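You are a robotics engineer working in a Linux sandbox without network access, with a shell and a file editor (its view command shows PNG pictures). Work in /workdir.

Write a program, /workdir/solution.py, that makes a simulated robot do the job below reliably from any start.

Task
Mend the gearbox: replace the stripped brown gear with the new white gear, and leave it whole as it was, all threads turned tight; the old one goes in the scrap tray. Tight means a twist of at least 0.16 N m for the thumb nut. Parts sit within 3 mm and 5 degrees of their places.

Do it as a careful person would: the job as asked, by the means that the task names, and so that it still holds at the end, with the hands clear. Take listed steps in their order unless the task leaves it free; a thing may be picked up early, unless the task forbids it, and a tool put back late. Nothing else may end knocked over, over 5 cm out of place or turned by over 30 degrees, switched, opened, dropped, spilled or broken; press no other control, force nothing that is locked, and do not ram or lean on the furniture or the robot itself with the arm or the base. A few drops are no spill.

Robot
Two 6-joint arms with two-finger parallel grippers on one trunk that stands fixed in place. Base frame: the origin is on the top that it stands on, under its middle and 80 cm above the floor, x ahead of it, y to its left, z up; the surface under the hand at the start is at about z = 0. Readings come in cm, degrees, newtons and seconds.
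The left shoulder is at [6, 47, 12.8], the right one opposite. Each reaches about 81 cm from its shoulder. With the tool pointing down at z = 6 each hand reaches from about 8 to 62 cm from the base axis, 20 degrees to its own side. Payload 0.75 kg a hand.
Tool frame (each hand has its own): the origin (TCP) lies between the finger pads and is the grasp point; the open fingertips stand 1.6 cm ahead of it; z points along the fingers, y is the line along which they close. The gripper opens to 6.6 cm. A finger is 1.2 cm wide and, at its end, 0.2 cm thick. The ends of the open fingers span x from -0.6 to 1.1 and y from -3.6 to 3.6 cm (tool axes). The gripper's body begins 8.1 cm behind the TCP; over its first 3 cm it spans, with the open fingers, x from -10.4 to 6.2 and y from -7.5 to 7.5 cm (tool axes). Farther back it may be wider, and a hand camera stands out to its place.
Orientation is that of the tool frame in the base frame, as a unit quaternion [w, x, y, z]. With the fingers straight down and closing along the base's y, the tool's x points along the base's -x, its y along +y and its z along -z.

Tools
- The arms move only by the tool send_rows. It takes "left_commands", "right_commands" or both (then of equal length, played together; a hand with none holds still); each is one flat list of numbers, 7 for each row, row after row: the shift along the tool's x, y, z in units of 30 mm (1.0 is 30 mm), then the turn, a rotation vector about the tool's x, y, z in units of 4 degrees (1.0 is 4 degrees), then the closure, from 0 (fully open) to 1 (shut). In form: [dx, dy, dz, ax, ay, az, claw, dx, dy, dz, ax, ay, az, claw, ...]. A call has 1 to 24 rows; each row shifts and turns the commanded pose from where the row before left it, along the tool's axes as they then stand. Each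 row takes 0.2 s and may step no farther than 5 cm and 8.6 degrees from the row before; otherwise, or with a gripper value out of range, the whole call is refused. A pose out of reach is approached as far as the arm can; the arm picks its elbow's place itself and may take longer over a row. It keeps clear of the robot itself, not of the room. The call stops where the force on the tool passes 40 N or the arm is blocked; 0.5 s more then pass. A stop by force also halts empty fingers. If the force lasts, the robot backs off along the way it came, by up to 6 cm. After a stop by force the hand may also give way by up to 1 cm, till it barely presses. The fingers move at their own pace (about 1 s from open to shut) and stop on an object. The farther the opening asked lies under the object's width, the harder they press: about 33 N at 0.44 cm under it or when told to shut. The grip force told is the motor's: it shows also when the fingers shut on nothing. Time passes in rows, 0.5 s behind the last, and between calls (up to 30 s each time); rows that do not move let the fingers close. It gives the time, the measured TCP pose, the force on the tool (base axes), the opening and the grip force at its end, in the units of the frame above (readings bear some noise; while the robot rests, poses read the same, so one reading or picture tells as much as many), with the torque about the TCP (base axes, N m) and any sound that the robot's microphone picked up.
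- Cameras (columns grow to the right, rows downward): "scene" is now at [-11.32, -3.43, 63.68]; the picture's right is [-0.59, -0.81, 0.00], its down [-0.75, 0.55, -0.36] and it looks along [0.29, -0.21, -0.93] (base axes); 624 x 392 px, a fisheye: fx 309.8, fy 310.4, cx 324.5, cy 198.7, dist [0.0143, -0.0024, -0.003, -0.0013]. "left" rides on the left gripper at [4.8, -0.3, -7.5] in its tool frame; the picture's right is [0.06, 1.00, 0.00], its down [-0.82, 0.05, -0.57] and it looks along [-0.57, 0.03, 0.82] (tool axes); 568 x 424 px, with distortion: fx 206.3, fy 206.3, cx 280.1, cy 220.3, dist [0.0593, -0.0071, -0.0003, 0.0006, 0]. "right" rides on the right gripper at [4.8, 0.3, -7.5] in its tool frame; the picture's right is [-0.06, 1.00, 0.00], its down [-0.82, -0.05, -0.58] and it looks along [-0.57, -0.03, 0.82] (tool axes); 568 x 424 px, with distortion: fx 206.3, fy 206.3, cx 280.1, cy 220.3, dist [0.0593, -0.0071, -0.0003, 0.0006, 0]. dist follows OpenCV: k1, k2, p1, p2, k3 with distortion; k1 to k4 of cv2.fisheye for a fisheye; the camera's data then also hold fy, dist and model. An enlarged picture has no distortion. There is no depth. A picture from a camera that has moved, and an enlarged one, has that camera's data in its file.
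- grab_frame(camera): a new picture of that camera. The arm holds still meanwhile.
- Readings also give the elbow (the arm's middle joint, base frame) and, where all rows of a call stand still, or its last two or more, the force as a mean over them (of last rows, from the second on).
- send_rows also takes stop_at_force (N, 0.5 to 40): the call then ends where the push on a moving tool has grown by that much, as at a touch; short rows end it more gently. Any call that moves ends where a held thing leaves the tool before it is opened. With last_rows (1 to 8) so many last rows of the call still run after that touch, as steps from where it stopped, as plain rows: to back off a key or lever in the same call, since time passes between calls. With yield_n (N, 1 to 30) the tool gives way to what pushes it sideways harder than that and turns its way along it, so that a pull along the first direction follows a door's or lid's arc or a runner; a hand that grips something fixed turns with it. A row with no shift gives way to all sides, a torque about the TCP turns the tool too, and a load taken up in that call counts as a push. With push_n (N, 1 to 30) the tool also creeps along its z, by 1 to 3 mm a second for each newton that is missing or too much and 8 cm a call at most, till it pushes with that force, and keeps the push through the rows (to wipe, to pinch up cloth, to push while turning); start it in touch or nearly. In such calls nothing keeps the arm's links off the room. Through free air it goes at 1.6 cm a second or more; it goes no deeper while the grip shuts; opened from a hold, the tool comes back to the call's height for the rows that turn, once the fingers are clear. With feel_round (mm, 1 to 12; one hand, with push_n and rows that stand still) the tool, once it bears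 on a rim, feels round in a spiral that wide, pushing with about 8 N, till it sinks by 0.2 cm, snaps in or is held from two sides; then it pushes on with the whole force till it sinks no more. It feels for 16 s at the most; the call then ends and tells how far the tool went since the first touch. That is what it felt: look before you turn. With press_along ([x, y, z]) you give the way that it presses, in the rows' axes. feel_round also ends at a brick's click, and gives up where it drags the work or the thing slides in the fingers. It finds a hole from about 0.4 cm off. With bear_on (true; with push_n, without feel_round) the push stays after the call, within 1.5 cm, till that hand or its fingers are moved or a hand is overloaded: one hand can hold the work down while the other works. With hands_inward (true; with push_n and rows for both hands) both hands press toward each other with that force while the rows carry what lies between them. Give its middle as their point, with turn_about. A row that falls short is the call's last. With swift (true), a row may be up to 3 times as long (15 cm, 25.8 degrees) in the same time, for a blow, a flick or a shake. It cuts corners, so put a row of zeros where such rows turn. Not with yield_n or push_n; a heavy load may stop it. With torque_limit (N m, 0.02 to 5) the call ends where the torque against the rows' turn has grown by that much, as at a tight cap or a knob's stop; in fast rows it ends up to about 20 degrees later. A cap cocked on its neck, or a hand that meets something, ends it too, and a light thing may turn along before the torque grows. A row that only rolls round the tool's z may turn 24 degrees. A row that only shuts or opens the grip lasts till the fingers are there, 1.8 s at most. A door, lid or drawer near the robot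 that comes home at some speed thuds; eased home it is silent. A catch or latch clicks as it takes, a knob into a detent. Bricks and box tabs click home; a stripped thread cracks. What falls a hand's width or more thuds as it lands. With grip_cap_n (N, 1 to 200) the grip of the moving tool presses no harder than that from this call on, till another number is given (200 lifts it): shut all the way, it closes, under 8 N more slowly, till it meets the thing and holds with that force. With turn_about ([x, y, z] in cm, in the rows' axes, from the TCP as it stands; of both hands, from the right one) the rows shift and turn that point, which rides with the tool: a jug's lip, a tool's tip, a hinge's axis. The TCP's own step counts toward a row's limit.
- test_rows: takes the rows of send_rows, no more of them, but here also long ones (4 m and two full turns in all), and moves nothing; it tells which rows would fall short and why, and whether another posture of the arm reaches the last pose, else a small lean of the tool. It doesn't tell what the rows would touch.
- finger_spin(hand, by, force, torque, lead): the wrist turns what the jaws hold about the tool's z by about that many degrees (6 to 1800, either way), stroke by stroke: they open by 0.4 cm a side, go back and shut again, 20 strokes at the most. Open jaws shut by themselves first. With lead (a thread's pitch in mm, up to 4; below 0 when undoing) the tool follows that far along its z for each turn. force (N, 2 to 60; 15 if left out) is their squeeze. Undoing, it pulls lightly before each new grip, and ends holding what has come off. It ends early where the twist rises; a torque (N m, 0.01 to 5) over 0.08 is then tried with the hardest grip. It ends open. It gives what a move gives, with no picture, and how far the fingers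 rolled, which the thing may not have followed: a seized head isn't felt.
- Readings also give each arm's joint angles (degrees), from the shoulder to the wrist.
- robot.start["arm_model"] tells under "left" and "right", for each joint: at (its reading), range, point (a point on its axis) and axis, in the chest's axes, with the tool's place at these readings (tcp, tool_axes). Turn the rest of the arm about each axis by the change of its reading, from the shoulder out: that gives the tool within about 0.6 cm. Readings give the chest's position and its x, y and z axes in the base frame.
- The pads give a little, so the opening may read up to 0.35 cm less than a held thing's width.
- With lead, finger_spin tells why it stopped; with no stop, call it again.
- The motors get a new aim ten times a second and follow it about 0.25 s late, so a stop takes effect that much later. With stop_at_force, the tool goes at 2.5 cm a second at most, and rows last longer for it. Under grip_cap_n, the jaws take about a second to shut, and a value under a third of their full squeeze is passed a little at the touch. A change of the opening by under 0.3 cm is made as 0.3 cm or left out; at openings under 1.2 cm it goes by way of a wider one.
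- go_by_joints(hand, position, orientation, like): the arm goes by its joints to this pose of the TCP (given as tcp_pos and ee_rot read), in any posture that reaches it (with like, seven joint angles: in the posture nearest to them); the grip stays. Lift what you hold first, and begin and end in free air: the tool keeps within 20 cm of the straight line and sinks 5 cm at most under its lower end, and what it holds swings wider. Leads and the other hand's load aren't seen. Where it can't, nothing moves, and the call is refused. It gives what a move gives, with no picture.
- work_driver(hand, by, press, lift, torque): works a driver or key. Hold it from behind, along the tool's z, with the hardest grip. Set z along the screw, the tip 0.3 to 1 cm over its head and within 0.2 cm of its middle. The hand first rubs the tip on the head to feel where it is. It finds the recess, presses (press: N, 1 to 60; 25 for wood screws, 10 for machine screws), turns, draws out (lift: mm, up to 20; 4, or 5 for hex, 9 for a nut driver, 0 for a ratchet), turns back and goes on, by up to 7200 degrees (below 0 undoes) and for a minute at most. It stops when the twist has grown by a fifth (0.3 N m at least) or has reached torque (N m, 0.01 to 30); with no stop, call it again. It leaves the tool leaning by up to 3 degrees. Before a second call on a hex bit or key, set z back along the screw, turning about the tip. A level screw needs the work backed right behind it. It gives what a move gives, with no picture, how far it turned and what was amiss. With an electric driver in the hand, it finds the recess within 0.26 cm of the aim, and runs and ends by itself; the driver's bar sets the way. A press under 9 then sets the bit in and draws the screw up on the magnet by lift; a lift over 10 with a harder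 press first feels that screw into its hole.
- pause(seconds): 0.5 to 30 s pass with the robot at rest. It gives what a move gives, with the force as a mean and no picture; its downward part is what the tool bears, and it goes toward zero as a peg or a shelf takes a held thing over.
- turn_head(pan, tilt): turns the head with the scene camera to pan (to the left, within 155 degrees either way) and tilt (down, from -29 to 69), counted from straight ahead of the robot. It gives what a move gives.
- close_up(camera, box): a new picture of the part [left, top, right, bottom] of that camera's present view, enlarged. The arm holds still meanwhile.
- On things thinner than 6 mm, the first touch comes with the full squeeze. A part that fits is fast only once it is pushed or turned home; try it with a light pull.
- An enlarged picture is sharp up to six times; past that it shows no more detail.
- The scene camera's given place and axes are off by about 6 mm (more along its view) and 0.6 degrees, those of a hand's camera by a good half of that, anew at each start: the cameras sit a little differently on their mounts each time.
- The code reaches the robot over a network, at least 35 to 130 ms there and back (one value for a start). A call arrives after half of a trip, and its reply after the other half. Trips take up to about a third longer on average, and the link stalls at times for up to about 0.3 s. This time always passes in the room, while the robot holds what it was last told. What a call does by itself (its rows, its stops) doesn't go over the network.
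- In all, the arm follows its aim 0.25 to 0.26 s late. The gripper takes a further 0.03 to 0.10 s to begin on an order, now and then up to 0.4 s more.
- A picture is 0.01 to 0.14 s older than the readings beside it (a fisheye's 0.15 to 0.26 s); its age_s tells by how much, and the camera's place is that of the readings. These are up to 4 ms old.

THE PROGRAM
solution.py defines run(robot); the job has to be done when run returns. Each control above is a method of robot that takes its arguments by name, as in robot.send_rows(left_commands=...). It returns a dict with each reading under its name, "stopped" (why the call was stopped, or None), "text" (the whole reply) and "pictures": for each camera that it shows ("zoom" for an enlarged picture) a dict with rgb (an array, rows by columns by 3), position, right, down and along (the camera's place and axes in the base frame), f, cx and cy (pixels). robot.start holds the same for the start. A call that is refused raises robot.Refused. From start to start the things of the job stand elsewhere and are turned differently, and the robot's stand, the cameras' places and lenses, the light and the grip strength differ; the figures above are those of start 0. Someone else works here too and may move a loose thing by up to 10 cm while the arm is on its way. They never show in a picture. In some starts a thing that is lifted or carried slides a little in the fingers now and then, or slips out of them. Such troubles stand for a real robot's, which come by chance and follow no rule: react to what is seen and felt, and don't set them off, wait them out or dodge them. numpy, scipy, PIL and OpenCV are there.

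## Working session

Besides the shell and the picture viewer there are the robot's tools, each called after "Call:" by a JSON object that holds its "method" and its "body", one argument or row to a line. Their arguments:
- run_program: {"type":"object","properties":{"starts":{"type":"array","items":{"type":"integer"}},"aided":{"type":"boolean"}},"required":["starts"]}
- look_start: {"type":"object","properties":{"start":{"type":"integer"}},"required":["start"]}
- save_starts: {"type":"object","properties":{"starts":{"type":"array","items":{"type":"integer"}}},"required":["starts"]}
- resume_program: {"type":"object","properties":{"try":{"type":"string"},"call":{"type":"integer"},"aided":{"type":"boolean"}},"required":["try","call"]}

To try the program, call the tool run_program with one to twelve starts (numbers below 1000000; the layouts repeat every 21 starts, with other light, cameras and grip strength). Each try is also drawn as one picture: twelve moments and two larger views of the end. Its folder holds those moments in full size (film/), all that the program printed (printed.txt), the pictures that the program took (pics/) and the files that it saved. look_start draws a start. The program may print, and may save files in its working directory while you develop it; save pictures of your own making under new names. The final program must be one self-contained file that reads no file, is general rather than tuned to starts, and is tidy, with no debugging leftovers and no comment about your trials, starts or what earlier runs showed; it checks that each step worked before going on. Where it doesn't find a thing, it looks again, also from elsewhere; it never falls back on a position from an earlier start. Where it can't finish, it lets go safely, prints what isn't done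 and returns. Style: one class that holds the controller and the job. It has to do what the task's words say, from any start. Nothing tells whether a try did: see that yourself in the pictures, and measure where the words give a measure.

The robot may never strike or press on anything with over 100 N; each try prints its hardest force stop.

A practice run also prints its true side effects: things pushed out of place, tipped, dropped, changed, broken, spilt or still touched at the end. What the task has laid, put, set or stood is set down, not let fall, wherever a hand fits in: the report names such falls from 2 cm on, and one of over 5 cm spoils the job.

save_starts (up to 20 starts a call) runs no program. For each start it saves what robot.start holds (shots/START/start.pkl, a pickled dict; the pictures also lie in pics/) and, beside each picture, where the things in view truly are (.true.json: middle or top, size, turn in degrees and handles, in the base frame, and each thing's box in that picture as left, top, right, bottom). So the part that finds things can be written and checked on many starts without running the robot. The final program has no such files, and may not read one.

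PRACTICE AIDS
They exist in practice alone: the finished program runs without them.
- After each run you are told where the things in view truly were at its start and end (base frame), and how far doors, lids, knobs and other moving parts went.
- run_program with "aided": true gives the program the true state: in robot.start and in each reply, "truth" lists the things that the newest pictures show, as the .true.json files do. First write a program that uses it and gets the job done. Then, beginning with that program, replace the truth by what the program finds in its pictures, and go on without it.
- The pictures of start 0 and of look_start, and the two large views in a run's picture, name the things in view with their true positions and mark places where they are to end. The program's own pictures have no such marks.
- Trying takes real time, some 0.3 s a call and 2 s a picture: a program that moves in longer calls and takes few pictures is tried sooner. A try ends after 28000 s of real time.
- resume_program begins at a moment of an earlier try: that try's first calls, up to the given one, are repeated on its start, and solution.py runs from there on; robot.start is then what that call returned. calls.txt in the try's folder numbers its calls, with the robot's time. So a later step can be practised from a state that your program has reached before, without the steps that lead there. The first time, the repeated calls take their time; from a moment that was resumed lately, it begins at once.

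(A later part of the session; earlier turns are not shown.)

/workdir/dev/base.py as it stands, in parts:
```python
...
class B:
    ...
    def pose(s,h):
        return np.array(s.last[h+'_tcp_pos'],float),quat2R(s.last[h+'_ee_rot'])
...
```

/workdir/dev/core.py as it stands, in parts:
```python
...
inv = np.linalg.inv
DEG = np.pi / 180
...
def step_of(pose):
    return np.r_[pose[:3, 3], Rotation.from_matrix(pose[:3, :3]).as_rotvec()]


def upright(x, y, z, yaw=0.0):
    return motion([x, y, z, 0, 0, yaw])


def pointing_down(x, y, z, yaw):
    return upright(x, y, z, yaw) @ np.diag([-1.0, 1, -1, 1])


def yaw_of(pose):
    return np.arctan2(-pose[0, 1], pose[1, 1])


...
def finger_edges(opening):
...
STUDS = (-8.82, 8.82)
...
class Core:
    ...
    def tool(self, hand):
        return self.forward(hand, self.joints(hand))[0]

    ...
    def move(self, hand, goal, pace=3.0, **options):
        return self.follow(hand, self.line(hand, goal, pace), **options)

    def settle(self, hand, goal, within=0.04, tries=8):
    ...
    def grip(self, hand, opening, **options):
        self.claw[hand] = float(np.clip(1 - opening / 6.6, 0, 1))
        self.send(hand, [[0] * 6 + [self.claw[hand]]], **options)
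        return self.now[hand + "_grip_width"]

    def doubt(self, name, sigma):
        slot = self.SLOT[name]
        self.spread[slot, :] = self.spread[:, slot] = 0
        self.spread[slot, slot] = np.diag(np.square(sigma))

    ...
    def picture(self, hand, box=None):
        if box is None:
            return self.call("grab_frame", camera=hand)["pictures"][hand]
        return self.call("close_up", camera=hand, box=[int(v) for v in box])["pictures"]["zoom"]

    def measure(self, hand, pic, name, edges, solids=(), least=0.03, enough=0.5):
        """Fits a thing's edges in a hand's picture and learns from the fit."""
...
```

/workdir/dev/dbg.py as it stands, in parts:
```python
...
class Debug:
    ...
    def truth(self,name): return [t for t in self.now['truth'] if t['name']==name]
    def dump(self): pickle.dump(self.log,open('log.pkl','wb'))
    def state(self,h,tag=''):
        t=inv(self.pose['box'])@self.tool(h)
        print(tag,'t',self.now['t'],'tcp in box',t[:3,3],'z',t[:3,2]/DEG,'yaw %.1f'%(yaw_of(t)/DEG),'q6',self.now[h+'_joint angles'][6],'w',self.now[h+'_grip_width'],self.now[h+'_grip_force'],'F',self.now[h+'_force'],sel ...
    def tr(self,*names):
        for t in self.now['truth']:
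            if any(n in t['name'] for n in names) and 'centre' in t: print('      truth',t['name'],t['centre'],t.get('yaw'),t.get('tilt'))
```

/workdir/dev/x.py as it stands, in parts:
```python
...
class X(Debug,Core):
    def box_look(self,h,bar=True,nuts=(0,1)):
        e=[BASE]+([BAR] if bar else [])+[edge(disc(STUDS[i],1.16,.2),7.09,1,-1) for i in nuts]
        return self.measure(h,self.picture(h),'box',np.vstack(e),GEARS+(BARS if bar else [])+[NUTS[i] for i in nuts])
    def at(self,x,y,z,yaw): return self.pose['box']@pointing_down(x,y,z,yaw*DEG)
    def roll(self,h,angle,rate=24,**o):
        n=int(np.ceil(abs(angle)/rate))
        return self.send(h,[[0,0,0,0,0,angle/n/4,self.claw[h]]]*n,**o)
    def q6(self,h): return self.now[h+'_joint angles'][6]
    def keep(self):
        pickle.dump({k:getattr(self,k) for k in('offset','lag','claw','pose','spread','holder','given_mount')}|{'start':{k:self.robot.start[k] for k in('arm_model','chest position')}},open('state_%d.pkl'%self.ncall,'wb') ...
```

```bash
cd /workdir; cat dev/dbg.py dev/x.py dev/e6.py; cat list.py; python3 list.py; cat dev/mont.py
```

```text
import pickle, os
np.set_printoptions(precision=2, suppress=True, linewidth=200)
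class Debug:
    log=[]; nshow=0; verbose=True
    def call(self,name,**k):
        r=super().call(name,**k)
        self.ncall=getattr(self,'ncall',0)+1
        self.log.append((name,k,{a:b for a,b in r.items()}))
        extra=[l for l in r['text'].split('\n') if not l.startswith(('t:','left','right','chest','head','taken')) and 'times; it has' not in l]
        if r['stopped'] or extra: print('  >>',self.ncall,name,'STOP' if r['stopped'] else '',r['stopped'] or '',' | '.join(extra))
        return r
    def note(self,*w):
        if self.verbose or not w[0].startswith('   '): print('[%d]'%getattr(self,'ncall',0),*w)
    def shown(self,pic,view,edges,name):
        im=np.ascontiguousarray(pic['rgb'][...,::-1]); im=cv2.resize(im,None,fx=2,fy=2,interpolation=cv2.INTER_CUBIC)
        for u in (project(pic,carry(view,edges[:,:3]))+.5)*2-.5: cv2.circle(im,(int(u[0]*16),int(u[1]*16)),14,(255,0,255),-1,cv2.LINE_AA,4)
        cv2.imwrite('fit_%03d_%s.jpg'%(self.ncall,name),im)
    def truth(self,name): return [t for t in self.now['truth'] if t['name']==name]
    def dump(self): pickle.dump(self.log,open('log.pkl','wb'))
    def state(self,h,tag=''):
        t=inv(self.pose['box'])@self.tool(h)
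        print(tag,'t',self.now['t'],'tcp in box',t[:3,3],'z',t[:3,2]/DEG,'yaw %.1f'%(yaw_of(t)/DEG),'q6',self.now[h+'_joint angles'][6],'w',self.now[h+'_grip_width'],self.now[h+'_grip_force'],'F',self.now[h+'_force'],self.now[h+'_wrist_torque'])
    def tr(self,*names):
        for t in self.now['truth']:
            if any(n in t['name'] for n in names) and 'centre' in t: print('      truth',t['name'],t['centre'],t.get('yaw'),t.get('tilt'))

BASE=np.vstack([edge(rim(0,10.5,4,.82,.3),1.96,1,-1),edge(rim(0,10.5,4,.82,.3),0,1,1)])
bar=edge(rim(0,7,1.1,0,.3),5.7,-1,-1); bar=bar[abs(bar[:,4])<.5]
BAR=np.vstack([bar]+[edge(disc(x,.325,.1),5.7,1,-1) for x in AXLES])
GEARS=[(-5.43,1.6,1.6,1.6,2.3,3.3),(-1.6,2.6,2.6,2.6,2.3,3.3),(3.82,3.2,3.2,3.2,2.3,3.3)]+[(x,.8,.8,.8,2,4.9) for x in STUDS]
BARS=[(0,10,1.1,0,4.9,5.7)]
NUTS=[(x,1.2,1.2,1.2,5.7,7.1) for x in STUDS]
class X(Debug,Core):
    def box_look(self,h,bar=True,nuts=(0,1)):
        e=[BASE]+([BAR] if bar else [])+[edge(disc(STUDS[i],1.16,.2),7.09,1,-1) for i in nuts]
        return self.measure(h,self.picture(h),'box',np.vstack(e),GEARS+(BARS if bar else [])+[NUTS[i] for i in nuts])
    def at(self,x,y,z,yaw): return self.pose['box']@pointing_down(x,y,z,yaw*DEG)
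    def roll(self,h,angle,rate=24,**o):
        n=int(np.ceil(abs(angle)/rate))
        return self.send(h,[[0,0,0,0,0,angle/n/4,self.claw[h]]]*n,**o)
    def q6(self,h): return self.now[h+'_joint angles'][6]
    def keep(self):
        pickle.dump({k:getattr(self,k) for k in('offset','lag','claw','pose','spread','holder','given_mount')}|{'start':{k:self.robot.start[k] for k in('arm_model','chest position')}},open('state_%d.pkl'%self.ncall,'wb'))

def run(robot):
    s=X(robot); h='right'
    print(os.getcwd(), os.path.exists('/workdir/dev/core.py'))
    try:
        g=s.truth('gearbox base')[0]
        s.pose['box']=upright(*g['centre'][:2],0,g['yaw']*DEG); s.doubt('box',[.5,.5,.01,1e-4,1e-4,DEG])
        s.move('left',pointing_down(25,35,25,0))
        p=s.tool(h)[:3,3]; s.move(h,pointing_down(p[0]-2,p[1],32,0)); s.move(h,pointing_down(22,-25,28,0)); s.move(h,pointing_down(16,-28,12,0))
        s.measure(h,s.picture(h),'fingers',finger_edges(s.now[h+'_grip_width']))
        s.measure(h,s.picture(h,[170,130,400,260]),'fingers',finger_edges(s.now[h+'_grip_width']))
        print(step_of(inv(s.given_mount[h])@s.pose[h+' camera']))
        s.move(h,s.at(2,0,16,180)); s.box_look(h)
        s.move(h,s.at(STUDS[1],0,11,180)); s.box_look(h); s.grip(h,3.6)
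        s.verbose=False
        s.settle(h,s.at(STUDS[1],0,9.2,180)); s.box_look(h)
        z=7.55
        s.settle(h,s.at(STUDS[1],0,z,180)); s.state(h)
        for i in range(17):
            s.roll(h,165-s.q6(h))
            y=yaw_of(inv(s.pose['box'])@s.tool(h))/DEG
            s.settle(h,s.at(STUDS[1],0,z,y),within=.07); s.state(h,'open')
            if i%4==0: s.picture(h,[200,110,360,230])
            s.grip(h,0); s.state(h,'shut')
            if i==0:
                for k in range(8): s.roll(h,-2); print('   ',s.q6(h),s.now[h+'_wrist_torque'])
            s.roll(h,-165-s.q6(h)); s.state(h,'turned'); z+=.08
            if i>=9:
                z0=s.tool(h)[2,3]; s.move(h,upright(0,0,.6)@s.tool(h),.3); s.state(h,'pulled'); s.picture(h,[200,110,360,230]); s.tr('thumb')
                if s.tool(h)[2,3]-z0>.45: s.keep(); break
                s.move(h,upright(0,0,z0-s.tool(h)[2,3]-.1)@s.tool(h),.3)
            s.grip(h,3.6)
        s.move(h,upright(0,0,2)@s.tool(h),.5); s.state(h,'up');s.picture(h,[200,110,360,230]); s.picture(h); s.tr('thumb','base'); s.keep()
    finally: s.dump()
import json,pickle
for s in range(21):
    d=pickle.load(open(f'shots/{s}/start.pkl','rb'))
    T=json.load(open(f'shots/{s}/pics/000_scene.true.json'))['things']
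    print('==',s,'L',d['left_tcp_pos'],'R',d['right_tcp_pos'],'head',d['head pan, tilt'],'cam',d['pictures']['scene']['position'],d['pictures']['scene']['model'],d['pictures']['scene']['rgb'].shape,'chest',d['chest position'], 'sh', d['arm_model']['left']['point'][0], d['arm_model']['right']['point'][0])
    o=[]
    for t in T:
        if t['name'] in('gearbox base','white gear','scrap tray','stripped brown gear','thumb nut','brass pinion','black output wheel','bearing bar'):
            print('    ',t['name'],t.get('centre',t.get('top')),t['size'],t['yaw'],t.get('foot_top_z'))
        else: o.append(f"{t['name']}{t.get('centre',t.get('top'))}")
    print('    other:',', '.join(o))
== 0 L [28.71, 0.9, 21.43] R [39.5, -39.96, 25.96] head [-36.2, 68.8] cam [-11.32  -3.43  63.68] fisheye (392, 624, 3) chest [-0.0, 0.01, 12.8] sh [6.0, 47.0, -4.8] [6.0, -47.0, -4.8]
     gearbox base [19.4, -9.4, 3.4] [21.0, 8.0, 6.8] -101.0 [0.0, 6.9]
     brass pinion [20.5, -4.1, 3.5] [3.2, 3.1, 2.4] -101.0 [2.3, 4.7]
     white gear [15.1, 19.3, 1.2] [5.2, 5.2, 2.4] 13.0 [0.0, 2.4]
     black output wheel [18.7, -13.1, 3.5] [6.4, 6.3, 2.4] -101.0 [2.3, 4.7]
     bearing bar [19.4, -9.4, 5.3] [20.0, 2.2, 0.8] -101.0 [4.9, 5.7]
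     thumb nut [21.2, -0.8, 6.4] [2.4, 2.4, 1.4] -101.0 [5.7, 7.1]
     thumb nut [17.7, -18.0, 6.4] [2.4, 2.4, 1.4] -101.0 [5.7, 7.1]
     stripped brown gear [19.7, -7.8, 3.5] [5.2, 5.2, 2.4] -94.0 [2.3, 4.7]
     scrap tray [0.0, -21.0, 0.4] [11.4, 8.4] -90.0 None
    other: spray bottle trigger[38.7, -49.1, 22.5], spray bottle[40.0, -52.5, 13.5], usb stick[34.5, 9.5, 0.4], usb stick[40.0, 10.0, 0.4], bench scale tare button[33.9, -15.5, 1.9], bench scale[42.5, -10.0, 0.9], steel parts dish[39.0, -29.0, 2.1]
== 1 L [39.44, 47.1, 20.18] R [29.47, -37.27, 34.1] head [-50.6, 68.3] cam [-12.27  -4.53  63.73] fisheye (392, 624, 3) chest [-0.0, 0.02, 12.81] sh [6.0, 47.0, -4.8] [6.0, -47.0, -4.8]
     gearbox base [18.0, -4.0, 3.4] [21.0, 8.0, 6.8] -110.0 [0.0, 6.9]
     brass pinion [19.8, 1.1, 3.5] [3.2, 3.1, 2.4] -110.0 [2.3, 4.7]
     white gear [3.7, -12.4, 1.2] [5.2, 5.2, 2.4] -106.0 [0.0, 2.4]
     black output wheel [16.7, -7.6, 3.5] [6.4, 6.3, 2.4] -110.0 [2.3, 4.7]
     bearing bar [18.0, -4.0, 5.3] [20.0, 2.2, 0.8] -110.0 [4.9, 5.7]
     thumb nut [20.9, 4.3, 6.4] [2.4, 2.4, 1.4] -110.0 [5.7, 7.1]
     thumb nut [15.0, -12.3, 6.4] [2.4, 2.4, 1.4] -110.0 [5.7, 7.1]
     stripped brown gear [18.5, -2.5, 3.5] [5.2, 5.2, 2.4] -102.0 [2.3, 4.7]
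     scrap tray [14.0, -30.2, 0.4] [11.4, 8.4] 80.0 None
    other: bench scale tare button[33.9, -35.5, 1.9], dowel pin[41.6, 19.1, 2.9], dowel pin[36.4, 19.1, 2.9], spray bottle trigger[38.7, -69.1, 22.5], steel parts dish[39.0, -49.0, 2.1], pin stand[39.0, 16.5, 0.9], bench scale[42.5, -30.0, 0.9]
== 2 L [32.34, 26.56, 29.03] R [28.03, -6.3, 27.07] head [-3.2, 68.8] cam [-10.2   -0.32  63.67] fisheye (392, 624, 3) chest [0.01, 0.0, 12.8] sh [6.0, 47.0, -4.8] [6.0, -47.0, -4.8]
     gearbox base [17.4, 6.3, 3.4] [21.0, 8.0, 6.8] -49.0 [0.0, 6.9]
     brass pinion [13.8, 10.4, 3.5] [3.2, 3.1, 2.4] -49.0 [2.3, 4.7]
     white gear [4.7, 22.7, 1.2] [5.2, 5.2, 2.4] -62.0 [0.0, 2.4]
     black output wheel [19.9, 3.5, 3.5] [6.4, 6.3, 2.4] -49.0 [2.3, 4.7]
     bearing bar [17.4, 6.3, 5.3] [20.0, 2.2, 0.8] -49.0 [4.9, 5.7]
     thumb nut [11.5, 12.9, 6.4] [2.4, 2.4, 1.4] -49.0 [5.7, 7.1]
     thumb nut [23.2, -0.3, 6.4] [2.4, 2.4, 1.4] -49.0 [5.7, 7.1]
     stripped brown gear [16.3, 7.6, 3.5] [5.2, 5.2, 2.4] -41.0 [2.3, 4.7]
     scrap tray [10.6, -19.9, 0.4] [11.4, 8.4] -109.0 None
    other: dowel pin[36.4, 33.9, 2.9], bench scale tare button[33.9, -15.5, 1.9], dowel pin[41.6, 33.9, 2.9], dowel pin[36.4, 39.1, 2.9], usb stick[34.0, 20.0, 0.4], bench scale[42.5, -10.0, 0.9], usb stick[39.5, 19.5, 0.4]
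== 3 L [29.03, 20.28, 30.01] R [28.35, -3.91, 21.41] head [5.7, 68.8] cam [-10.22   0.58  63.67] fisheye (392, 624, 3) chest [0.0, -0.0, 12.81] sh [6.0, 47.0, -4.8] [6.0, -47.0, -4.8]
     gearbox base [18.6, 5.0, 3.4] [21.0, 8.0, 6.8] -71.0 [0.0, 6.9]
     brass pinion [16.8, 10.1, 3.5] [3.2, 3.1, 2.4] -71.0 [2.3, 4.7]
     white gear [6.3, 26.6, 1.2] [5.2, 5.2, 2.4] 45.0 [0.0, 2.4]
     black output wheel [19.9, 1.4, 3.5] [6.4, 6.3, 2.4] -71.0 [2.3, 4.7]
     bearing bar [18.6, 5.0, 5.3] [20.0, 2.2, 0.8] -71.0 [4.9, 5.7]
     thumb nut [15.7, 13.3, 6.4] [2.4, 2.4, 1.4] -71.0 [5.7, 7.1]
     thumb nut [21.5, -3.4, 6.4] [2.4, 2.4, 1.4] -71.0 [5.7, 7.1]
     stripped brown gear [18.1, 6.5, 3.5] [5.2, 5.2, 2.4] -63.0 [2.3, 4.7]
     scrap tray [0.0, -16.0, 0.4] [11.4, 8.4] -90.0 None
    other: bench scale tare button[33.9, -10.5, 1.9], bench scale[42.5, -5.0, 0.9], usb stick[34.5, 14.5, 0.4], usb stick[34.0, 25.0, 0.4], steel parts dish[39.0, -24.0, 2.1], usb stick[40.0, 15.0, 0.4], usb stick[39.5, 24.5, 0.4]
== 4 L [39.58, 47.17, 25.01] R [36.9, -41.04, 25.67] head [-21.8, 53.9] cam [-8.88 -2.85 65.43] fisheye (392, 624, 3) chest [-0.01, -0.01, 12.79] sh [6.0, 47.0, -4.8] [6.0, -47.0, -4.8]
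     gearbox base [22.5, -15.2, 3.4] [21.0, 8.0, 6.8] -100.0 [0.0, 6.9]
     brass pinion [23.4, -9.9, 3.5] [3.2, 3.1, 2.4] -100.0 [2.3, 4.7]
     white gear [21.1, 17.3, 1.2] [5.2, 5.2, 2.4] -65.0 [0.0, 2.4]
     black output wheel [21.8, -19.0, 3.5] [6.4, 6.3, 2.4] -100.0 [2.3, 4.7]
     bearing bar [22.5, -15.2, 5.3] [20.0, 2.2, 0.8] -100.0 [4.9, 5.7]
     thumb nut [24.0, -6.6, 6.4] [2.4, 2.4, 1.4] -100.0 [5.7, 7.1]
     thumb nut [20.9, -23.9, 6.4] [2.4, 2.4, 1.4] -100.0 [5.7, 7.1]
     stripped brown gear [22.7, -13.6, 3.5] [5.2, 5.2, 2.4] -93.0 [2.3, 4.7]
     scrap tray [0.0, -21.0, 0.4] [11.4, 8.4] -90.0 None
    other: spray bottle trigger[38.7, -49.1, 22.5], spray bottle[40.0, -52.5, 13.5], dowel pin[41.6, 39.1, 2.9], dowel pin[36.4, 39.1, 2.9], dowel pin[41.6, 33.9, 2.9], dowel pin[36.4, 33.9, 2.9], pin stand[39.0, 36.5, 0.9]
== 5 L [36.67, 39.26, 26.92] R [34.69, -5.29, 21.45] head [-11.7, 68.8] cam [-10.31  -1.18  63.68] fisheye (392, 624, 3) chest [0.0, -0.0, 12.8] sh [6.0, 47.0, -4.8] [6.0, -47.0, -4.8]
     gearbox base [21.3, 9.7, 3.4] [21.0, 8.0, 6.8] -85.0 [0.0, 6.9]
     brass pinion [20.8, 15.1, 3.5] [3.2, 3.1, 2.4] -85.0 [2.3, 4.7]
     white gear [1.0, 17.7, 1.2] [5.2, 5.2, 2.4] -66.0 [0.0, 2.4]
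     black output wheel [21.6, 5.9, 3.5] [6.4, 6.3, 2.4] -85.0 [2.3, 4.7]
     bearing bar [21.3, 9.7, 5.3] [20.0, 2.2, 0.8] -85.0 [4.9, 5.7]
     thumb nut [20.5, 18.4, 6.4] [2.4, 2.4, 1.4] -85.0 [5.7, 7.1]
     thumb nut [22.1, 0.9, 6.4] [2.4, 2.4, 1.4] -85.0 [5.7, 7.1]
     stripped brown gear [21.1, 11.3, 3.5] [5.2, 5.2, 2.4] -77.0 [2.3, 4.7]
     scrap tray [0.0, -21.0, 0.4] [11.4, 8.4] -90.0 None
    other: bench scale tare button[33.9, -15.5, 1.9], bench scale[42.5, -10.0, 0.9], dowel pin[36.4, 39.1, 2.9], dowel pin[36.4, 33.9, 2.9], dowel pin[41.6, 39.1, 2.9], dowel pin[41.6, 33.9, 2.9], usb stick[34.5, 9.5, 0.4]
== 6 L [37.67, 29.77, 25.69] R [28.66, -1.73, 21.45] head [-6.3, 58.1] cam [-8.86 -0.79 64.88] fisheye (392, 624, 3) chest [0.01, 0.01, 12.8] sh [6.0, 47.0, -4.8] [6.0, -47.0, -4.8]
     gearbox base [18.7, 8.8, 3.4] [21.0, 8.0, 6.8] -99.0 [0.0, 6.9]
     brass pinion [19.6, 14.2, 3.5] [3.2, 3.1, 2.4] -99.0 [2.3, 4.7]
     white gear [-0.1, 12.3, 1.2] [5.2, 5.2, 2.4] 63.0 [0.0, 2.4]
     black output wheel [18.1, 5.1, 3.5] [6.4, 6.3, 2.4] -99.0 [2.3, 4.7]
     bearing bar [18.7, 8.8, 5.3] [20.0, 2.2, 0.8] -99.0 [4.9, 5.7]
     thumb nut [20.1, 17.5, 6.4] [2.4, 2.4, 1.4] -99.0 [5.7, 7.1]
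     thumb nut [17.3, 0.1, 6.4] [2.4, 2.4, 1.4] -99.0 [5.7, 7.1]
     stripped brown gear [19.0, 10.4, 3.5] [5.2, 5.2, 2.4] -92.0 [2.3, 4.7]
     scrap tray [11.8, -16.7, 0.4] [11.4, 8.4] 168.0 None
    other: dowel pin[36.4, 33.9, 2.9], dowel pin[41.6, 33.9, 2.9], bench scale tare button[33.9, -15.5, 1.9], usb stick[34.5, 9.5, 0.4], dowel pin[36.4, 39.1, 2.9], dowel pin[41.6, 39.1, 2.9], bench scale[42.5, -10.0, 0.9]
== 7 L [25.72, 39.37, 33.66] R [28.68, 0.69, 21.39] head [14.7, 68.8] cam [-10.39   1.48  63.67] fisheye (392, 624, 3) chest [-0.01, 0.0, 12.81] sh [6.0, 47.0, -4.8] [6.0, -47.0, -4.8]
     gearbox base [11.4, 11.0, 3.4] [21.0, 8.0, 6.8] -91.0 [0.0, 6.9]
     white gear [1.5, 14.5, 1.2] [5.2, 5.2, 2.4] 29.0 [0.0, 2.4]
     black output wheel [11.3, 7.2, 3.5] [6.4, 6.3, 2.4] -91.0 [2.3, 4.7]
     bearing bar [11.4, 11.0, 5.3] [20.0, 2.2, 0.8] -91.0 [4.9, 5.7]
     thumb nut [11.5, 19.8, 6.4] [2.4, 2.4, 1.4] -91.0 [5.7, 7.1]
     thumb nut [11.2, 2.2, 6.4] [2.4, 2.4, 1.4] -91.0 [5.7, 7.1]
     stripped brown gear [11.4, 12.6, 3.5] [5.2, 5.2, 2.4] -84.0 [2.3, 4.7]
     scrap tray [13.4, -20.2, 0.4] [11.4, 8.4] -105.0 None
    other: usb stick[34.5, 9.5, 0.4], usb stick[40.0, 10.0, 0.4], bench scale tare button[33.9, -15.5, 1.9], bench scale[42.5, -10.0, 0.9], usb stick[45.5, 10.0, 0.4], usb stick[34.0, 20.0, 0.4], usb stick[39.5, 19.5, 0.4], usb stick[45.0, 20.0, 0.4]
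== 8 L [39.46, 46.84, 20.16] R [25.92, -37.63, 32.67] head [-21.4, 68.8] cam [-10.59  -2.12  63.67] fisheye (392, 624, 3) chest [-0.01, -0.0, 12.82] sh [6.0, 47.0, -4.8] [6.0, -47.0, -4.8]
     gearbox base [18.5, -22.7, 3.4] [21.0, 8.0, 6.8] -54.0 [0.0, 6.9]
     brass pinion [15.3, -18.2, 3.5] [3.2, 3.1, 2.4] -54.0 [2.3, 4.7]
     white gear [10.2, 12.4, 1.2] [5.2, 5.2, 2.4] 62.0 [0.0, 2.4]
     black output wheel [20.7, -25.7, 3.5] [6.4, 6.3, 2.4] -54.0 [2.3, 4.7]
     bearing bar [18.5, -22.6, 5.3] [20.0, 2.2, 0.8] -54.0 [4.9, 5.7]
     thumb nut [13.3, -15.5, 6.4] [2.4, 2.4, 1.4] -54.0 [5.7, 7.1]
     thumb nut [23.6, -29.8, 6.4] [2.4, 2.4, 1.4] -54.0 [5.7, 7.1]
     stripped brown gear [17.5, -21.3, 3.5] [5.2, 5.2, 2.4] -46.0 [2.3, 4.7]
     scrap tray [0.0, -21.0, 0.4] [11.4, 8.4] -90.0 None
    other: dowel pin[41.6, 39.1, 2.9], dowel pin[36.4, 39.1, 2.9], spray bottle trigger[38.7, -49.1, 22.5], dowel pin[41.6, 33.9, 2.9], dowel pin[36.4, 33.9, 2.9], pin stand[39.0, 36.5, 0.9], spray bottle[40.0, -52.5, 13.5]
== 9 L [39.58, 47.13, 25.85] R [37.26, -41.0, 26.56] head [14.9, 66.2] cam [-10.05   1.58  63.94] fisheye (392, 624, 3) chest [0.01, -0.0, 12.8] sh [6.0, 47.0, -4.8] [6.0, -47.0, -4.8]
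     gearbox base [14.6, -23.6, 3.4] [21.0, 8.0, 6.8] -83.0 [0.0, 6.9]
     brass pinion [13.9, -18.2, 3.5] [3.2, 3.1, 2.4] -83.0 [2.3, 4.7]
     white gear [6.5, 13.9, 1.2] [5.2, 5.2, 2.4] 80.0 [0.0, 2.4]
     black output wheel [15.0, -27.4, 3.5] [6.4, 6.3, 2.4] -83.0 [2.3, 4.7]
     bearing bar [14.6, -23.6, 5.3] [20.0, 2.2, 0.8] -83.0 [4.9, 5.7]
     thumb nut [13.5, -14.9, 6.4] [2.4, 2.4, 1.4] -83.0 [5.7, 7.1]
     thumb nut [15.7, -32.3, 6.4] [2.4, 2.4, 1.4] -83.0 [5.7, 7.1]
     stripped brown gear [14.4, -22.0, 3.5] [5.2, 5.2, 2.4] -75.0 [2.3, 4.7]
     scrap tray [0.0, -26.0, 0.4] [11.4, 8.4] -90.0 None
    other: spray bottle trigger[38.7, -54.1, 22.5], spray bottle[40.0, -57.5, 13.5], steel parts dish[39.0, -34.0, 2.1], dowel pin[41.6, 34.1, 2.9], dowel pin[36.4, 34.1, 2.9], dowel pin[41.6, 28.9, 2.9], pin stand[39.0, 31.5, 0.9]
== 10 L [28.74, -0.1, 21.4] R [26.01, -32.83, 33.77] head [-32.4, 58.3] cam [-9.95 -3.84 64.85] fisheye (392, 624, 3) chest [0.01, 0.02, 12.8] sh [6.0, 47.0, -4.8] [6.0, -47.0, -4.8]
     gearbox base [18.1, -17.7, 3.4] [21.0, 8.0, 6.8] -77.0 [0.0, 6.9]
     brass pinion [16.9, -12.4, 3.5] [3.2, 3.1, 2.4] -77.0 [2.3, 4.7]
     white gear [22.9, 2.0, 1.2] [5.2, 5.2, 2.4] -77.0 [0.0, 2.4]
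     black output wheel [19.0, -21.4, 3.5] [6.4, 6.3, 2.4] -77.0 [2.3, 4.7]
     bearing bar [18.1, -17.7, 5.3] [20.0, 2.2, 0.8] -77.0 [4.9, 5.7]
     thumb nut [16.1, -9.1, 6.4] [2.4, 2.4, 1.4] -77.0 [5.7, 7.1]
     thumb nut [20.2, -26.2, 6.4] [2.4, 2.4, 1.4] -77.0 [5.7, 7.1]
     stripped brown gear [17.7, -16.1, 3.5] [5.2, 5.2, 2.4] -69.0 [2.3, 4.7]
     scrap tray [0.0, -26.0, 0.4] [11.4, 8.4] -90.0 None
    other: usb stick[34.5, 4.5, 0.4], usb stick[40.0, 5.0, 0.4], usb stick[34.0, 15.0, 0.4], spray bottle trigger[38.7, -54.1, 22.5], usb stick[45.5, 5.0, 0.4], usb stick[39.5, 14.5, 0.4], bench scale[42.5, -15.0, 0.9]
== 11 L [39.47, 46.85, 20.23] R [33.9, -42.25, 30.2] head [13.2, 54.2] cam [-8.57  1.75 65.38] fisheye (392, 624, 3) chest [-0.0, -0.01, 12.81] sh [6.0, 47.0, -4.8] [6.0, -47.0, -4.8]
     gearbox base [16.1, -14.5, 3.4] [21.0, 8.0, 6.8] -93.0 [0.0, 6.9]
     brass pinion [16.4, -9.1, 3.5] [3.2, 3.1, 2.4] -93.0 [2.3, 4.7]
     white gear [8.0, 7.1, 1.2] [5.2, 5.2, 2.4] -105.0 [0.0, 2.4]
     black output wheel [15.9, -18.3, 3.5] [6.4, 6.3, 2.4] -93.0 [2.3, 4.7]
     bearing bar [16.1, -14.5, 5.3] [20.0, 2.2, 0.8] -93.0 [4.9, 5.7]
     thumb nut [16.5, -5.7, 6.4] [2.4, 2.4, 1.4] -93.0 [5.7, 7.1]
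     thumb nut [15.7, -23.3, 6.4] [2.4, 2.4, 1.4] -93.0 [5.7, 7.1]
     stripped brown gear [16.2, -12.9, 3.5] [5.2, 5.2, 2.4] -85.0 [2.3, 4.7]
     scrap tray [0.0, -21.0, 0.4] [11.4, 8.4] -90.0 None
    other: spray bottle trigger[38.7, -49.1, 22.5], dowel pin[41.6, 39.1, 2.9], dowel pin[36.4, 39.1, 2.9], dowel pin[41.6, 33.9, 2.9], dowel pin[36.4, 33.9, 2.9], pin stand[39.0, 36.5, 0.9], spray bottle[40.0, -52.5, 13.5]
== 12 L [26.52, 32.46, 34.66] R [49.96, -46.78, 20.01] head [-20.3, 44.0] cam [-7.9  -2.99 66.84] fisheye (392, 624, 3) chest [-0.01, 0.01, 12.8] sh [6.0, 47.0, -4.8] [6.0, -47.0, -4.8]
     gearbox base [22.6, 21.2, 3.4] [21.0, 8.0, 6.8] -98.0 [0.0, 6.9]
     brass pinion [23.3, 26.6, 3.5] [3.2, 3.1, 2.4] -98.0 [2.3, 4.7]
     white gear [23.3, 1.9, 1.2] [5.2, 5.2, 2.4] 152.0 [0.0, 2.4]
     black output wheel [22.1, 17.4, 3.5] [6.4, 6.3, 2.4] -98.0 [2.3, 4.7]
     bearing bar [22.6, 21.2, 5.3] [20.0, 2.2, 0.8] -98.0 [4.9, 5.7]
     thumb nut [23.8, 29.9, 6.4] [2.4, 2.4, 1.4] -98.0 [5.7, 7.1]
     thumb nut [21.4, 12.5, 6.4] [2.4, 2.4, 1.4] -98.0 [5.7, 7.1]
     stripped brown gear [22.8, 22.8, 3.5] [5.2, 5.2, 2.4] -90.0 [2.3, 4.7]
     scrap tray [15.1, -14.2, 0.4] [11.4, 8.4] 128.0 None
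    other: spray bottle trigger[38.7, -44.1, 22.5], spray bottle[40.0, -47.5, 13.5], index table disc[61.5, -38.0, 7.3], sponge[26.0, -47.0, 1.6], steel parts dish[39.0, -24.0, 2.1], dowel pin[36.4, 38.9, 2.9], dowel pin[36.4, 44.1, 2.9]
== 13 L [39.51, 47.04, 20.2] R [29.13, -45.2, 32.82] head [-36.4, 55.3] cam [-9.95 -4.45 65.24] fisheye (392, 624, 3) chest [-0.0, 0.02, 12.8] sh [6.0, 47.0, -4.8] [6.0, -47.0, -4.8]
     gearbox base [21.4, -17.2, 3.4] [21.0, 8.0, 6.8] -101.0 [0.0, 6.9]
     brass pinion [22.4, -11.9, 3.5] [3.2, 3.1, 2.4] -101.0 [2.3, 4.7]
     white gear [15.9, 0.4, 1.2] [5.2, 5.2, 2.4] -164.0 [0.0, 2.4]
     black output wheel [20.6, -20.9, 3.5] [6.4, 6.3, 2.4] -101.0 [2.3, 4.7]
     bearing bar [21.4, -17.2, 5.3] [20.0, 2.2, 0.8] -101.0 [4.9, 5.7]
     thumb nut [23.1, -8.6, 6.4] [2.4, 2.4, 1.4] -101.0 [5.7, 7.1]
     thumb nut [19.7, -25.8, 6.4] [2.4, 2.4, 1.4] -101.0 [5.7, 7.1]
     stripped brown gear [21.7, -15.6, 3.5] [5.2, 5.2, 2.4] -94.0 [2.3, 4.7]
     scrap tray [5.9, -25.1, 0.4] [11.4, 8.4] -3.0 None
    other: spray bottle trigger[38.7, -59.1, 22.5], dowel pin[41.6, 29.1, 2.9], dowel pin[36.4, 29.1, 2.9], pin stand[39.0, 26.5, 0.9], dowel pin[41.6, 23.9, 2.9], dowel pin[36.4, 23.9, 2.9], spray bottle[40.0, -62.5, 13.5]
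== 14 L [28.72, 0.38, 21.37] R [32.8, -25.88, 21.71] head [-31.8, 68.8] cam [-11.07  -3.06  63.67] fisheye (392, 624, 3) chest [0.01, -0.0, 12.8] sh [6.0, 47.0, -4.8] [6.0, -47.0, -4.8]
     gearbox base [17.9, -5.7, 3.4] [21.0, 8.0, 6.8] -151.0 [0.0, 6.9]
     brass pinion [22.6, -3.0, 3.5] [3.2, 3.1, 2.4] -151.0 [2.3, 4.7]
     white gear [8.2, 20.1, 1.2] [5.2, 5.2, 2.4] -33.0 [0.0, 2.4]
     black output wheel [14.6, -7.5, 3.5] [6.4, 6.3, 2.4] -151.0 [2.3, 4.7]
     bearing bar [17.9, -5.7, 5.3] [20.0, 2.2, 0.8] -151.0 [4.9, 5.7]
     thumb nut [25.6, -1.4, 6.4] [2.4, 2.4, 1.4] -151.0 [5.7, 7.1]
     thumb nut [10.2, -10.0, 6.4] [2.4, 2.4, 1.4] -151.0 [5.7, 7.1]
     stripped brown gear [19.3, -4.9, 3.5] [5.2, 5.2, 2.4] -143.0 [2.3, 4.7]
     scrap tray [0.0, -21.0, 0.4] [11.4, 8.4] -90.0 None
    other: steel parts dish[39.0, -29.0, 2.1], bench scale tare button[33.9, -15.5, 1.9], usb stick[34.5, 9.5, 0.4], spray bottle trigger[38.7, -49.1, 22.5], usb stick[40.0, 10.0, 0.4], bench scale[42.5, -10.0, 0.9], usb stick[45.5, 10.0, 0.4]
== 15 L [39.61, 47.17, 27.83] R [32.97, -45.84, 28.52] head [0.0, 68.8] cam [-1.020e+01  1.000e-02  6.367e+01] fisheye (392, 624, 3) chest [-0.0, 0.0, 12.81] sh [6.0, 47.0, -4.8] [6.0, -47.0, -4.8]
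     gearbox base [18.8, -10.1, 3.4] [21.0, 8.0, 6.8] -113.0 [0.0, 6.9]
     brass pinion [20.9, -5.1, 3.5] [3.2, 3.1, 2.4] -113.0 [2.3, 4.7]
     white gear [9.1, 7.5, 1.2] [5.2, 5.2, 2.4] -54.0 [0.0, 2.4]
     black output wheel [17.3, -13.6, 3.5] [6.4, 6.3, 2.4] -113.0 [2.3, 4.7]
     bearing bar [18.8, -10.1, 5.3] [20.0, 2.2, 0.8] -113.0 [4.9, 5.7]
     thumb nut [22.3, -2.0, 6.4] [2.4, 2.4, 1.4] -113.0 [5.7, 7.1]
     thumb nut [15.4, -18.2, 6.4] [2.4, 2.4, 1.4] -113.0 [5.7, 7.1]
     stripped brown gear [19.5, -8.6, 3.5] [5.2, 5.2, 2.4] -106.0 [2.3, 4.7]
     scrap tray [0.0, -21.0, 0.4] [11.4, 8.4] -90.0 None
    other: spray bottle trigger[38.7, -49.1, 22.5], spray bottle[40.0, -52.5, 13.5], dowel pin[41.6, 39.1, 2.9], dowel pin[36.4, 39.1, 2.9], dowel pin[41.6, 33.9, 2.9], dowel pin[36.4, 33.9, 2.9], sponge[26.0, -52.0, 1.6]
== 16 L [39.44, 47.0, 20.18] R [27.35, -40.41, 34.22] head [-49.4, 48.4] cam [-10.65  -6.25  66.19] fisheye (392, 624, 3) chest [0.0, -0.02, 12.81] sh [6.0, 47.0, -4.8] [6.0, -47.0, -4.8]
     gearbox base [19.2, -10.2, 3.4] [21.0, 8.0, 6.8] -134.0 [0.0, 6.9]
     brass pinion [22.9, -6.3, 3.5] [3.2, 3.1, 2.4] -134.0 [2.3, 4.7]
     white gear [25.8, 6.1, 1.2] [5.2, 5.2, 2.4] -161.0 [0.0, 2.4]
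     black output wheel [16.5, -13.0, 3.5] [6.4, 6.3, 2.4] -134.0 [2.3, 4.7]
     bearing bar [19.2, -10.2, 5.3] [20.0, 2.2, 0.8] -134.0 [4.9, 5.7]
     thumb nut [25.3, -3.9, 6.4] [2.4, 2.4, 1.4] -134.0 [5.7, 7.1]
     thumb nut [13.1, -16.6, 6.4] [2.4, 2.4, 1.4] -134.0 [5.7, 7.1]
     stripped brown gear [20.3, -9.1, 3.5] [5.2, 5.2, 2.4] -126.0 [2.3, 4.7]
     scrap tray [0.0, -16.0, 0.4] [11.4, 8.4] -90.0 None
    other: spray bottle trigger[38.7, -44.1, 22.5], dowel pin[41.6, 44.1, 2.9], dowel pin[36.4, 44.1, 2.9], dowel pin[41.6, 38.9, 2.9], dowel pin[36.4, 38.9, 2.9], pin stand[39.0, 41.5, 0.9], spray bottle[40.0, -47.5, 13.5]
== 17 L [39.57, 47.04, 24.8] R [27.7, -35.02, 25.57] head [-17.1, 67.3] cam [-10.26  -1.77  63.83] fisheye (392, 624, 3) chest [-0.0, -0.0, 12.81] sh [6.0, 47.0, -4.8] [6.0, -47.0, -4.8]
     gearbox base [14.1, -21.5, 3.4] [21.0, 8.0, 6.8] -104.0 [0.0, 6.9]
     brass pinion [15.5, -16.3, 3.5] [3.2, 3.1, 2.4] -104.0 [2.3, 4.7]
     white gear [21.2, 14.2, 1.2] [5.2, 5.2, 2.4] -99.0 [0.0, 2.4]
     black output wheel [13.2, -25.2, 3.5] [6.4, 6.3, 2.4] -104.0 [2.3, 4.7]
     bearing bar [14.1, -21.5, 5.3] [20.0, 2.2, 0.8] -104.0 [4.9, 5.7]
     thumb nut [16.3, -13.0, 6.4] [2.4, 2.4, 1.4] -104.0 [5.7, 7.1]
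     thumb nut [11.9, -30.1, 6.4] [2.4, 2.4, 1.4] -104.0 [5.7, 7.1]
     stripped brown gear [14.5, -20.0, 3.5] [5.2, 5.2, 2.4] -97.0 [2.3, 4.7]
     scrap tray [0.0, -21.0, 0.4] [11.4, 8.4] -90.0 None
    other: dowel pin[41.6, 39.1, 2.9], dowel pin[36.4, 39.1, 2.9], dowel pin[41.6, 33.9, 2.9], dowel pin[36.4, 33.9, 2.9], pin stand[39.0, 36.5, 0.9], spray bottle[40.0, -52.5, 13.5], steel parts dish[39.0, -29.0, 2.1]
== 18 L [39.47, 46.87, 20.19] R [31.46, -45.4, 32.37] head [19.3, 68.8] cam [-10.52   1.92  63.67] fisheye (392, 624, 3) chest [-0.01, 0.0, 12.8] sh [6.0, 47.0, -4.8] [6.0, -47.0, -4.8]
     gearbox base [22.8, -16.6, 3.4] [21.0, 8.0, 6.8] -95.0 [0.0, 6.9]
     brass pinion [23.2, -11.1, 3.5] [3.2, 3.1, 2.4] -95.0 [2.3, 4.7]
     white gear [6.0, 19.7, 1.2] [5.2, 5.2, 2.4] -130.0 [0.0, 2.4]
     black output wheel [22.5, -20.4, 3.5] [6.4, 6.3, 2.4] -95.0 [2.3, 4.7]
     bearing bar [22.8, -16.6, 5.3] [20.0, 2.2, 0.8] -95.0 [4.9, 5.7]
     thumb nut [23.5, -7.8, 6.4] [2.4, 2.4, 1.4] -95.0 [5.7, 7.1]
     thumb nut [22.1, -25.3, 6.4] [2.4, 2.4, 1.4] -95.0 [5.7, 7.1]
     stripped brown gear [22.9, -15.0, 3.5] [5.2, 5.2, 2.4] -87.0 [2.3, 4.7]
     scrap tray [0.0, -21.0, 0.4] [11.4, 8.4] -90.0 None
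    other: spray bottle trigger[38.7, -49.1, 22.5], dowel pin[41.6, 39.1, 2.9], dowel pin[36.4, 39.1, 2.9], dowel pin[41.6, 33.9, 2.9], dowel pin[36.4, 33.9, 2.9], pin stand[39.0, 36.5, 0.9], spray bottle[40.0, -52.5, 13.5]
== 19 L [39.56, 47.11, 25.71] R [27.74, -36.4, 26.51] head [-14.5, 53.8] cam [-8.57 -1.92 65.44] fisheye (392, 624, 3) chest [-0.01, 0.01, 12.78] sh [6.0, 47.0, -4.8] [6.0, -47.0, -4.8]
     gearbox base [18.3, -12.7, 3.4] [21.0, 8.0, 6.8] -51.0 [0.0, 6.9]
     white gear [8.6, 7.6, 1.2] [5.2, 5.2, 2.4] 146.0 [0.0, 2.4]
     black output wheel [20.7, -15.7, 3.5] [6.4, 6.3, 2.4] -51.0 [2.3, 4.7]
     bearing bar [18.3, -12.7, 5.3] [20.0, 2.2, 0.8] -51.0 [4.9, 5.7]
     thumb nut [12.8, -5.8, 6.4] [2.4, 2.4, 1.4] -51.0 [5.7, 7.1]
     thumb nut [23.8, -19.6, 6.4] [2.4, 2.4, 1.4] -51.0 [5.7, 7.1]
     stripped brown gear [17.3, -11.4, 3.5] [5.2, 5.2, 2.4] -44.0 [2.3, 4.7]
     scrap tray [0.0, -21.0, 0.4] [11.4, 8.4] -90.0 None
    other: spray bottle trigger[38.7, -49.1, 22.5], dowel pin[41.6, 39.1, 2.9], dowel pin[36.4, 39.1, 2.9], dowel pin[41.6, 33.9, 2.9], dowel pin[36.4, 33.9, 2.9], spray bottle[40.0, -52.5, 13.5], pin stand[39.0, 36.5, 0.9], steel parts dish[39.0, -29.0, 2.1]
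== 20 L [39.63, 46.96, 29.03] R [34.08, -42.53, 29.73] head [23.6, 68.8] cam [-10.68   2.33  63.67] fisheye (392, 624, 3) chest [-0.02, 0.0, 12.8] sh [6.0, 47.0, -4.8] [6.0, -47.0, -4.8]
     gearbox base [15.1, -9.4, 3.4] [21.0, 8.0, 6.8] -72.0 [0.0, 6.9]
     white gear [21.8, 14.9, 1.2] [5.2, 5.2, 2.4] -66.0 [0.0, 2.4]
     black output wheel [16.3, -13.0, 3.5] [6.4, 6.3, 2.4] -72.0 [2.3, 4.7]
     bearing bar [15.1, -9.4, 5.3] [20.0, 2.2, 0.8] -72.0 [4.9, 5.7]
     thumb nut [12.4, -1.0, 6.4] [2.4, 2.4, 1.4] -72.0 [5.7, 7.1]
     thumb nut [17.9, -17.8, 6.4] [2.4, 2.4, 1.4] -72.0 [5.7, 7.1]
     stripped brown gear [14.6, -7.9, 3.5] [5.2, 5.2, 2.4] -64.0 [2.3, 4.7]
     scrap tray [0.0, -21.0, 0.4] [11.4, 8.4] -90.0 None
    other: spray bottle trigger[38.7, -49.1, 22.5], spray bottle[40.0, -52.5, 13.5], dowel pin[41.6, 39.1, 2.9], dowel pin[36.4, 39.1, 2.9], dowel pin[41.6, 33.9, 2.9], dowel pin[36.4, 33.9, 2.9], pin stand[39.0, 36.5, 0.9], sponge[26.0, -52.0, 1.6]
import sys
from PIL import Image, ImageDraw
out=sys.argv[1]; cols=int(sys.argv[2]); sz=int(sys.argv[3]); fs=sys.argv[4:]
ims=[Image.open(f).convert('RGB') for f in fs]
ims=[im.resize((sz,int(im.height*sz/im.width)),Image.LANCZOS) for im in ims]
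rows=[ims[i:i+cols] for i in range(0,len(ims),cols)]
W=Image.new('RGB',(cols*sz,sum(max(i.height for i in r) for r in rows)))
y=0;k=0
for r in rows:
    for j,im in enumerate(r):
        ImageDraw.Draw(im).text((3,3),fs[k].split('/')[-1],fill=(255,0,255)); k+=1
        W.paste(im,(j*sz,y))
    y+=max(i.height for i in r)
W.save(out)
```

```bash
cd /workdir; ls runs/008_start0 runs/008_start0/pics; python3 dev/mont.py /tmp/m.png 2 800 runs/008_start0/fit_005_fingers.jpg runs/008_start0/fit_006_fingers.jpg; tail -5 runs/008_start0/calls.txt | cut -c1-200
```

```text
runs/008_start0:
calls.txt
film
film.png
fit_005_fingers.jpg
fit_006_fingers.jpg
fit_008_box.jpg
fit_010_box.jpg
fit_020_box.jpg
log.pkl
pics
printed.txt
solution.py
state_120.pkl
state_123.pkl

runs/008_start0/pics:
000_left.json
000_left.png
000_right.json
000_right.png
000_scene.json
000_scene.png
006_right.json
006_right.png
007_zoom.json
007_zoom.png
010_right.json
010_right.png
012_right.json
012_right.png
023_right.json
023_right.png
034_zoom.json
034_zoom.png
092_zoom.json
092_zoom.png
132_zoom.json
132_zoom.png
144_zoom.json
144_zoom.png
146_zoom.json
146_zoom.png
147_right.json
147_right.png
119 155.4 s send_rows
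120 155.5 s close_up
121 157.1 s send_rows
122 157.2 s close_up
123 157.3 s grab_frame
```

View /tmp/m.png

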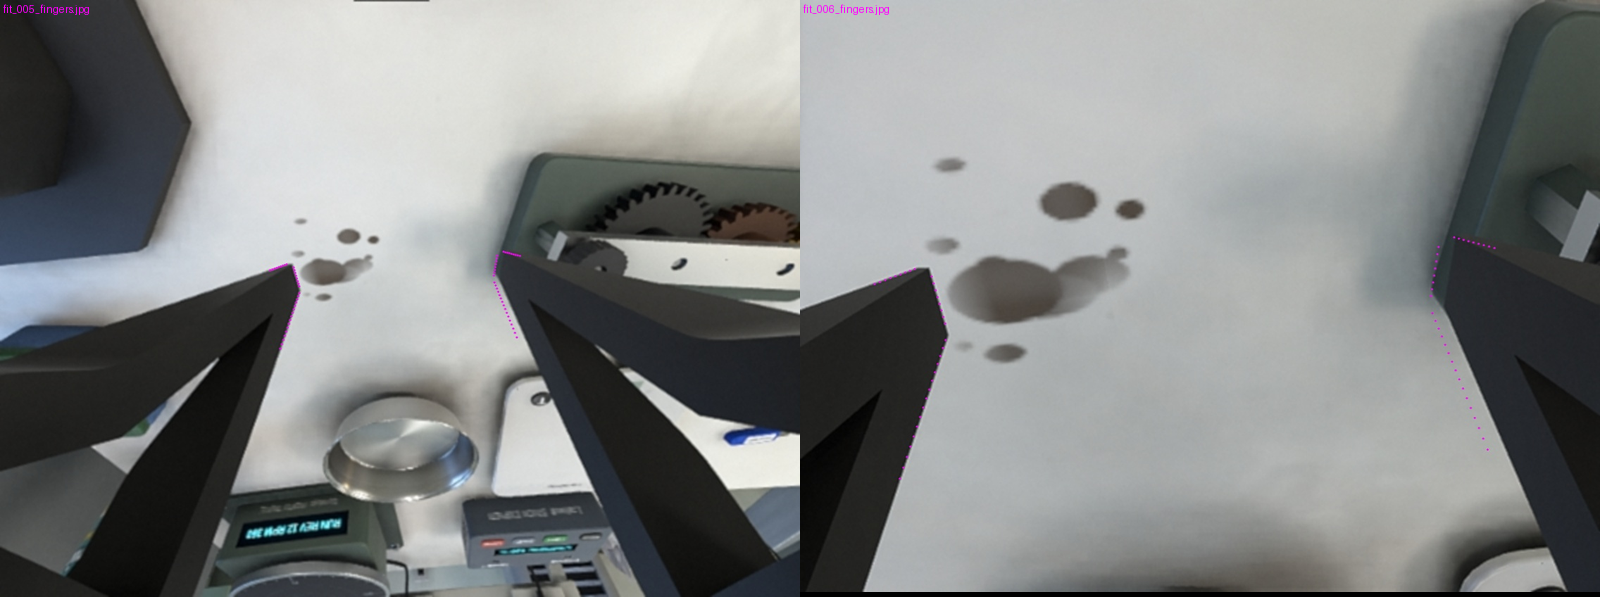

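```bash
cd /workdir; cat > dev/e7.py <<'EOF'

def unscrew(s,h,i,test_from,most=12):
    x=STUDS[i]; yaw=180 if i else 0
    s.grip(h,6.6)
    s.move(h,s.at(x,0,11,yaw)); s.box_look(h,nuts=s.on); s.grip(h,3.6)
    s.settle(h,s.at(x,0,9.2,yaw)); s.box_look(h,nuts=s.on)
    z=7.5
    s.settle(h,s.at(x,0,z,yaw)); s.state(h)
    for k in range(most):
        s.roll(h,165-s.q6(h)); s.state(h,'back')
        y=yaw_of(inv(s.pose['box'])@s.tool(h))/DEG
        s.settle(h,s.at(x,0,z,y),within=.08,tries=4); s.state(h,'open')
        s.grip(h,0); s.state(h,'shut')
        s.roll(h,-165-s.q6(h)); s.state(h,'turned'); z+=.09
        s.tr('thumb')
        if k>=test_from:
            z0=s.tool(h)[2,3]; s.move(h,upright(0,0,.5)@s.tool(h),.3); s.state(h,'pulled %d'%k); s.picture(h,[200,110,360,230]); s.tr('thumb','base')
            nut=[t for t in s.truth('thumb nut')]; zs=max(t['centre'][2] for t in nut)
            if zs>7.55 and s.tool(h)[2,3]-z0>.3: break
            s.move(h,upright(0,0,z0-s.tool(h)[2,3]-.05)@s.tool(h),.3)
        s.grip(h,3.6)
    s.on=tuple(j for j in s.on if j!=i)
    s.move(h,upright(0,0,2)@s.tool(h),.5); s.state(h,'up'); s.picture(h,[200,110,360,230]); s.tr('thumb','base')

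def put(s,h,x,y,z,yaw):
    s.move(h,pointing_down(x,y,s.tool(h)[2,3],yaw)); s.settle(h,pointing_down(x,y,z+1,yaw),within=.2)
    for k in range(6):
        s.move(h,pointing_down(x,y,z+.75-.25*k,yaw),.3); print('put',s.tool(h)[:3,3],s.now[h+'_force'])
    s.picture(h); s.tr('thumb','bar')
    s.grip(h,4); s.move(h,pointing_down(x,y,10,yaw)); s.picture(h); s.tr('thumb','bar')

def run(robot):
    s=X(robot); h='right'; s.on=(0,1)
    try:
        g=s.truth('gearbox base')[0]
        s.pose['box']=upright(*g['centre'][:2],0,g['yaw']*DEG); s.doubt('box',[.5,.5,.01,1e-4,1e-4,DEG])
        s.move('left',pointing_down(25,35,25,0))
        p=s.tool(h)[:3,3]; s.move(h,pointing_down(p[0]-2,p[1],32,0)); s.move(h,pointing_down(22,-30,28,0)); s.move(h,pointing_down(22,-38,7,0))
        s.measure(h,s.picture(h),'fingers',finger_edges(s.now[h+'_grip_width']))
        s.measure(h,s.picture(h,[170,130,400,260]),'fingers',finger_edges(s.now[h+'_grip_width']))
        print(step_of(inv(s.given_mount[h])@s.pose[h+' camera']))
        s.move(h,pointing_down(22,-36,16,0))
        s.move(h,s.at(2,0,16,180)); s.box_look(h)
        s.verbose=False
        unscrew(s,h,1,6); s.keep()
        put(s,h,10,-22,1.9,0); s.keep()
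        unscrew(s,h,0,7); s.keep()
        put(s,h,10,-16,1.9,0); s.keep()
        s.grip(h,6.6)
        for x,yaw in((STUDS[1],180),(STUDS[0],0)):
            s.move(h,s.at(x,0,10,yaw)); s.box_look(h,nuts=()); s.picture(h,[230,110,330,190])
        s.move(h,s.at(0,0,12,180)); s.box_look(h,nuts=()); s.keep()
    finally: s.dump()
EOF
sed -i 's/self.state_dummy//' dev/x.py; cat dev/core.py dev/dbg.py dev/x.py dev/e7.py > solution.py
```

```text
(no output)
```

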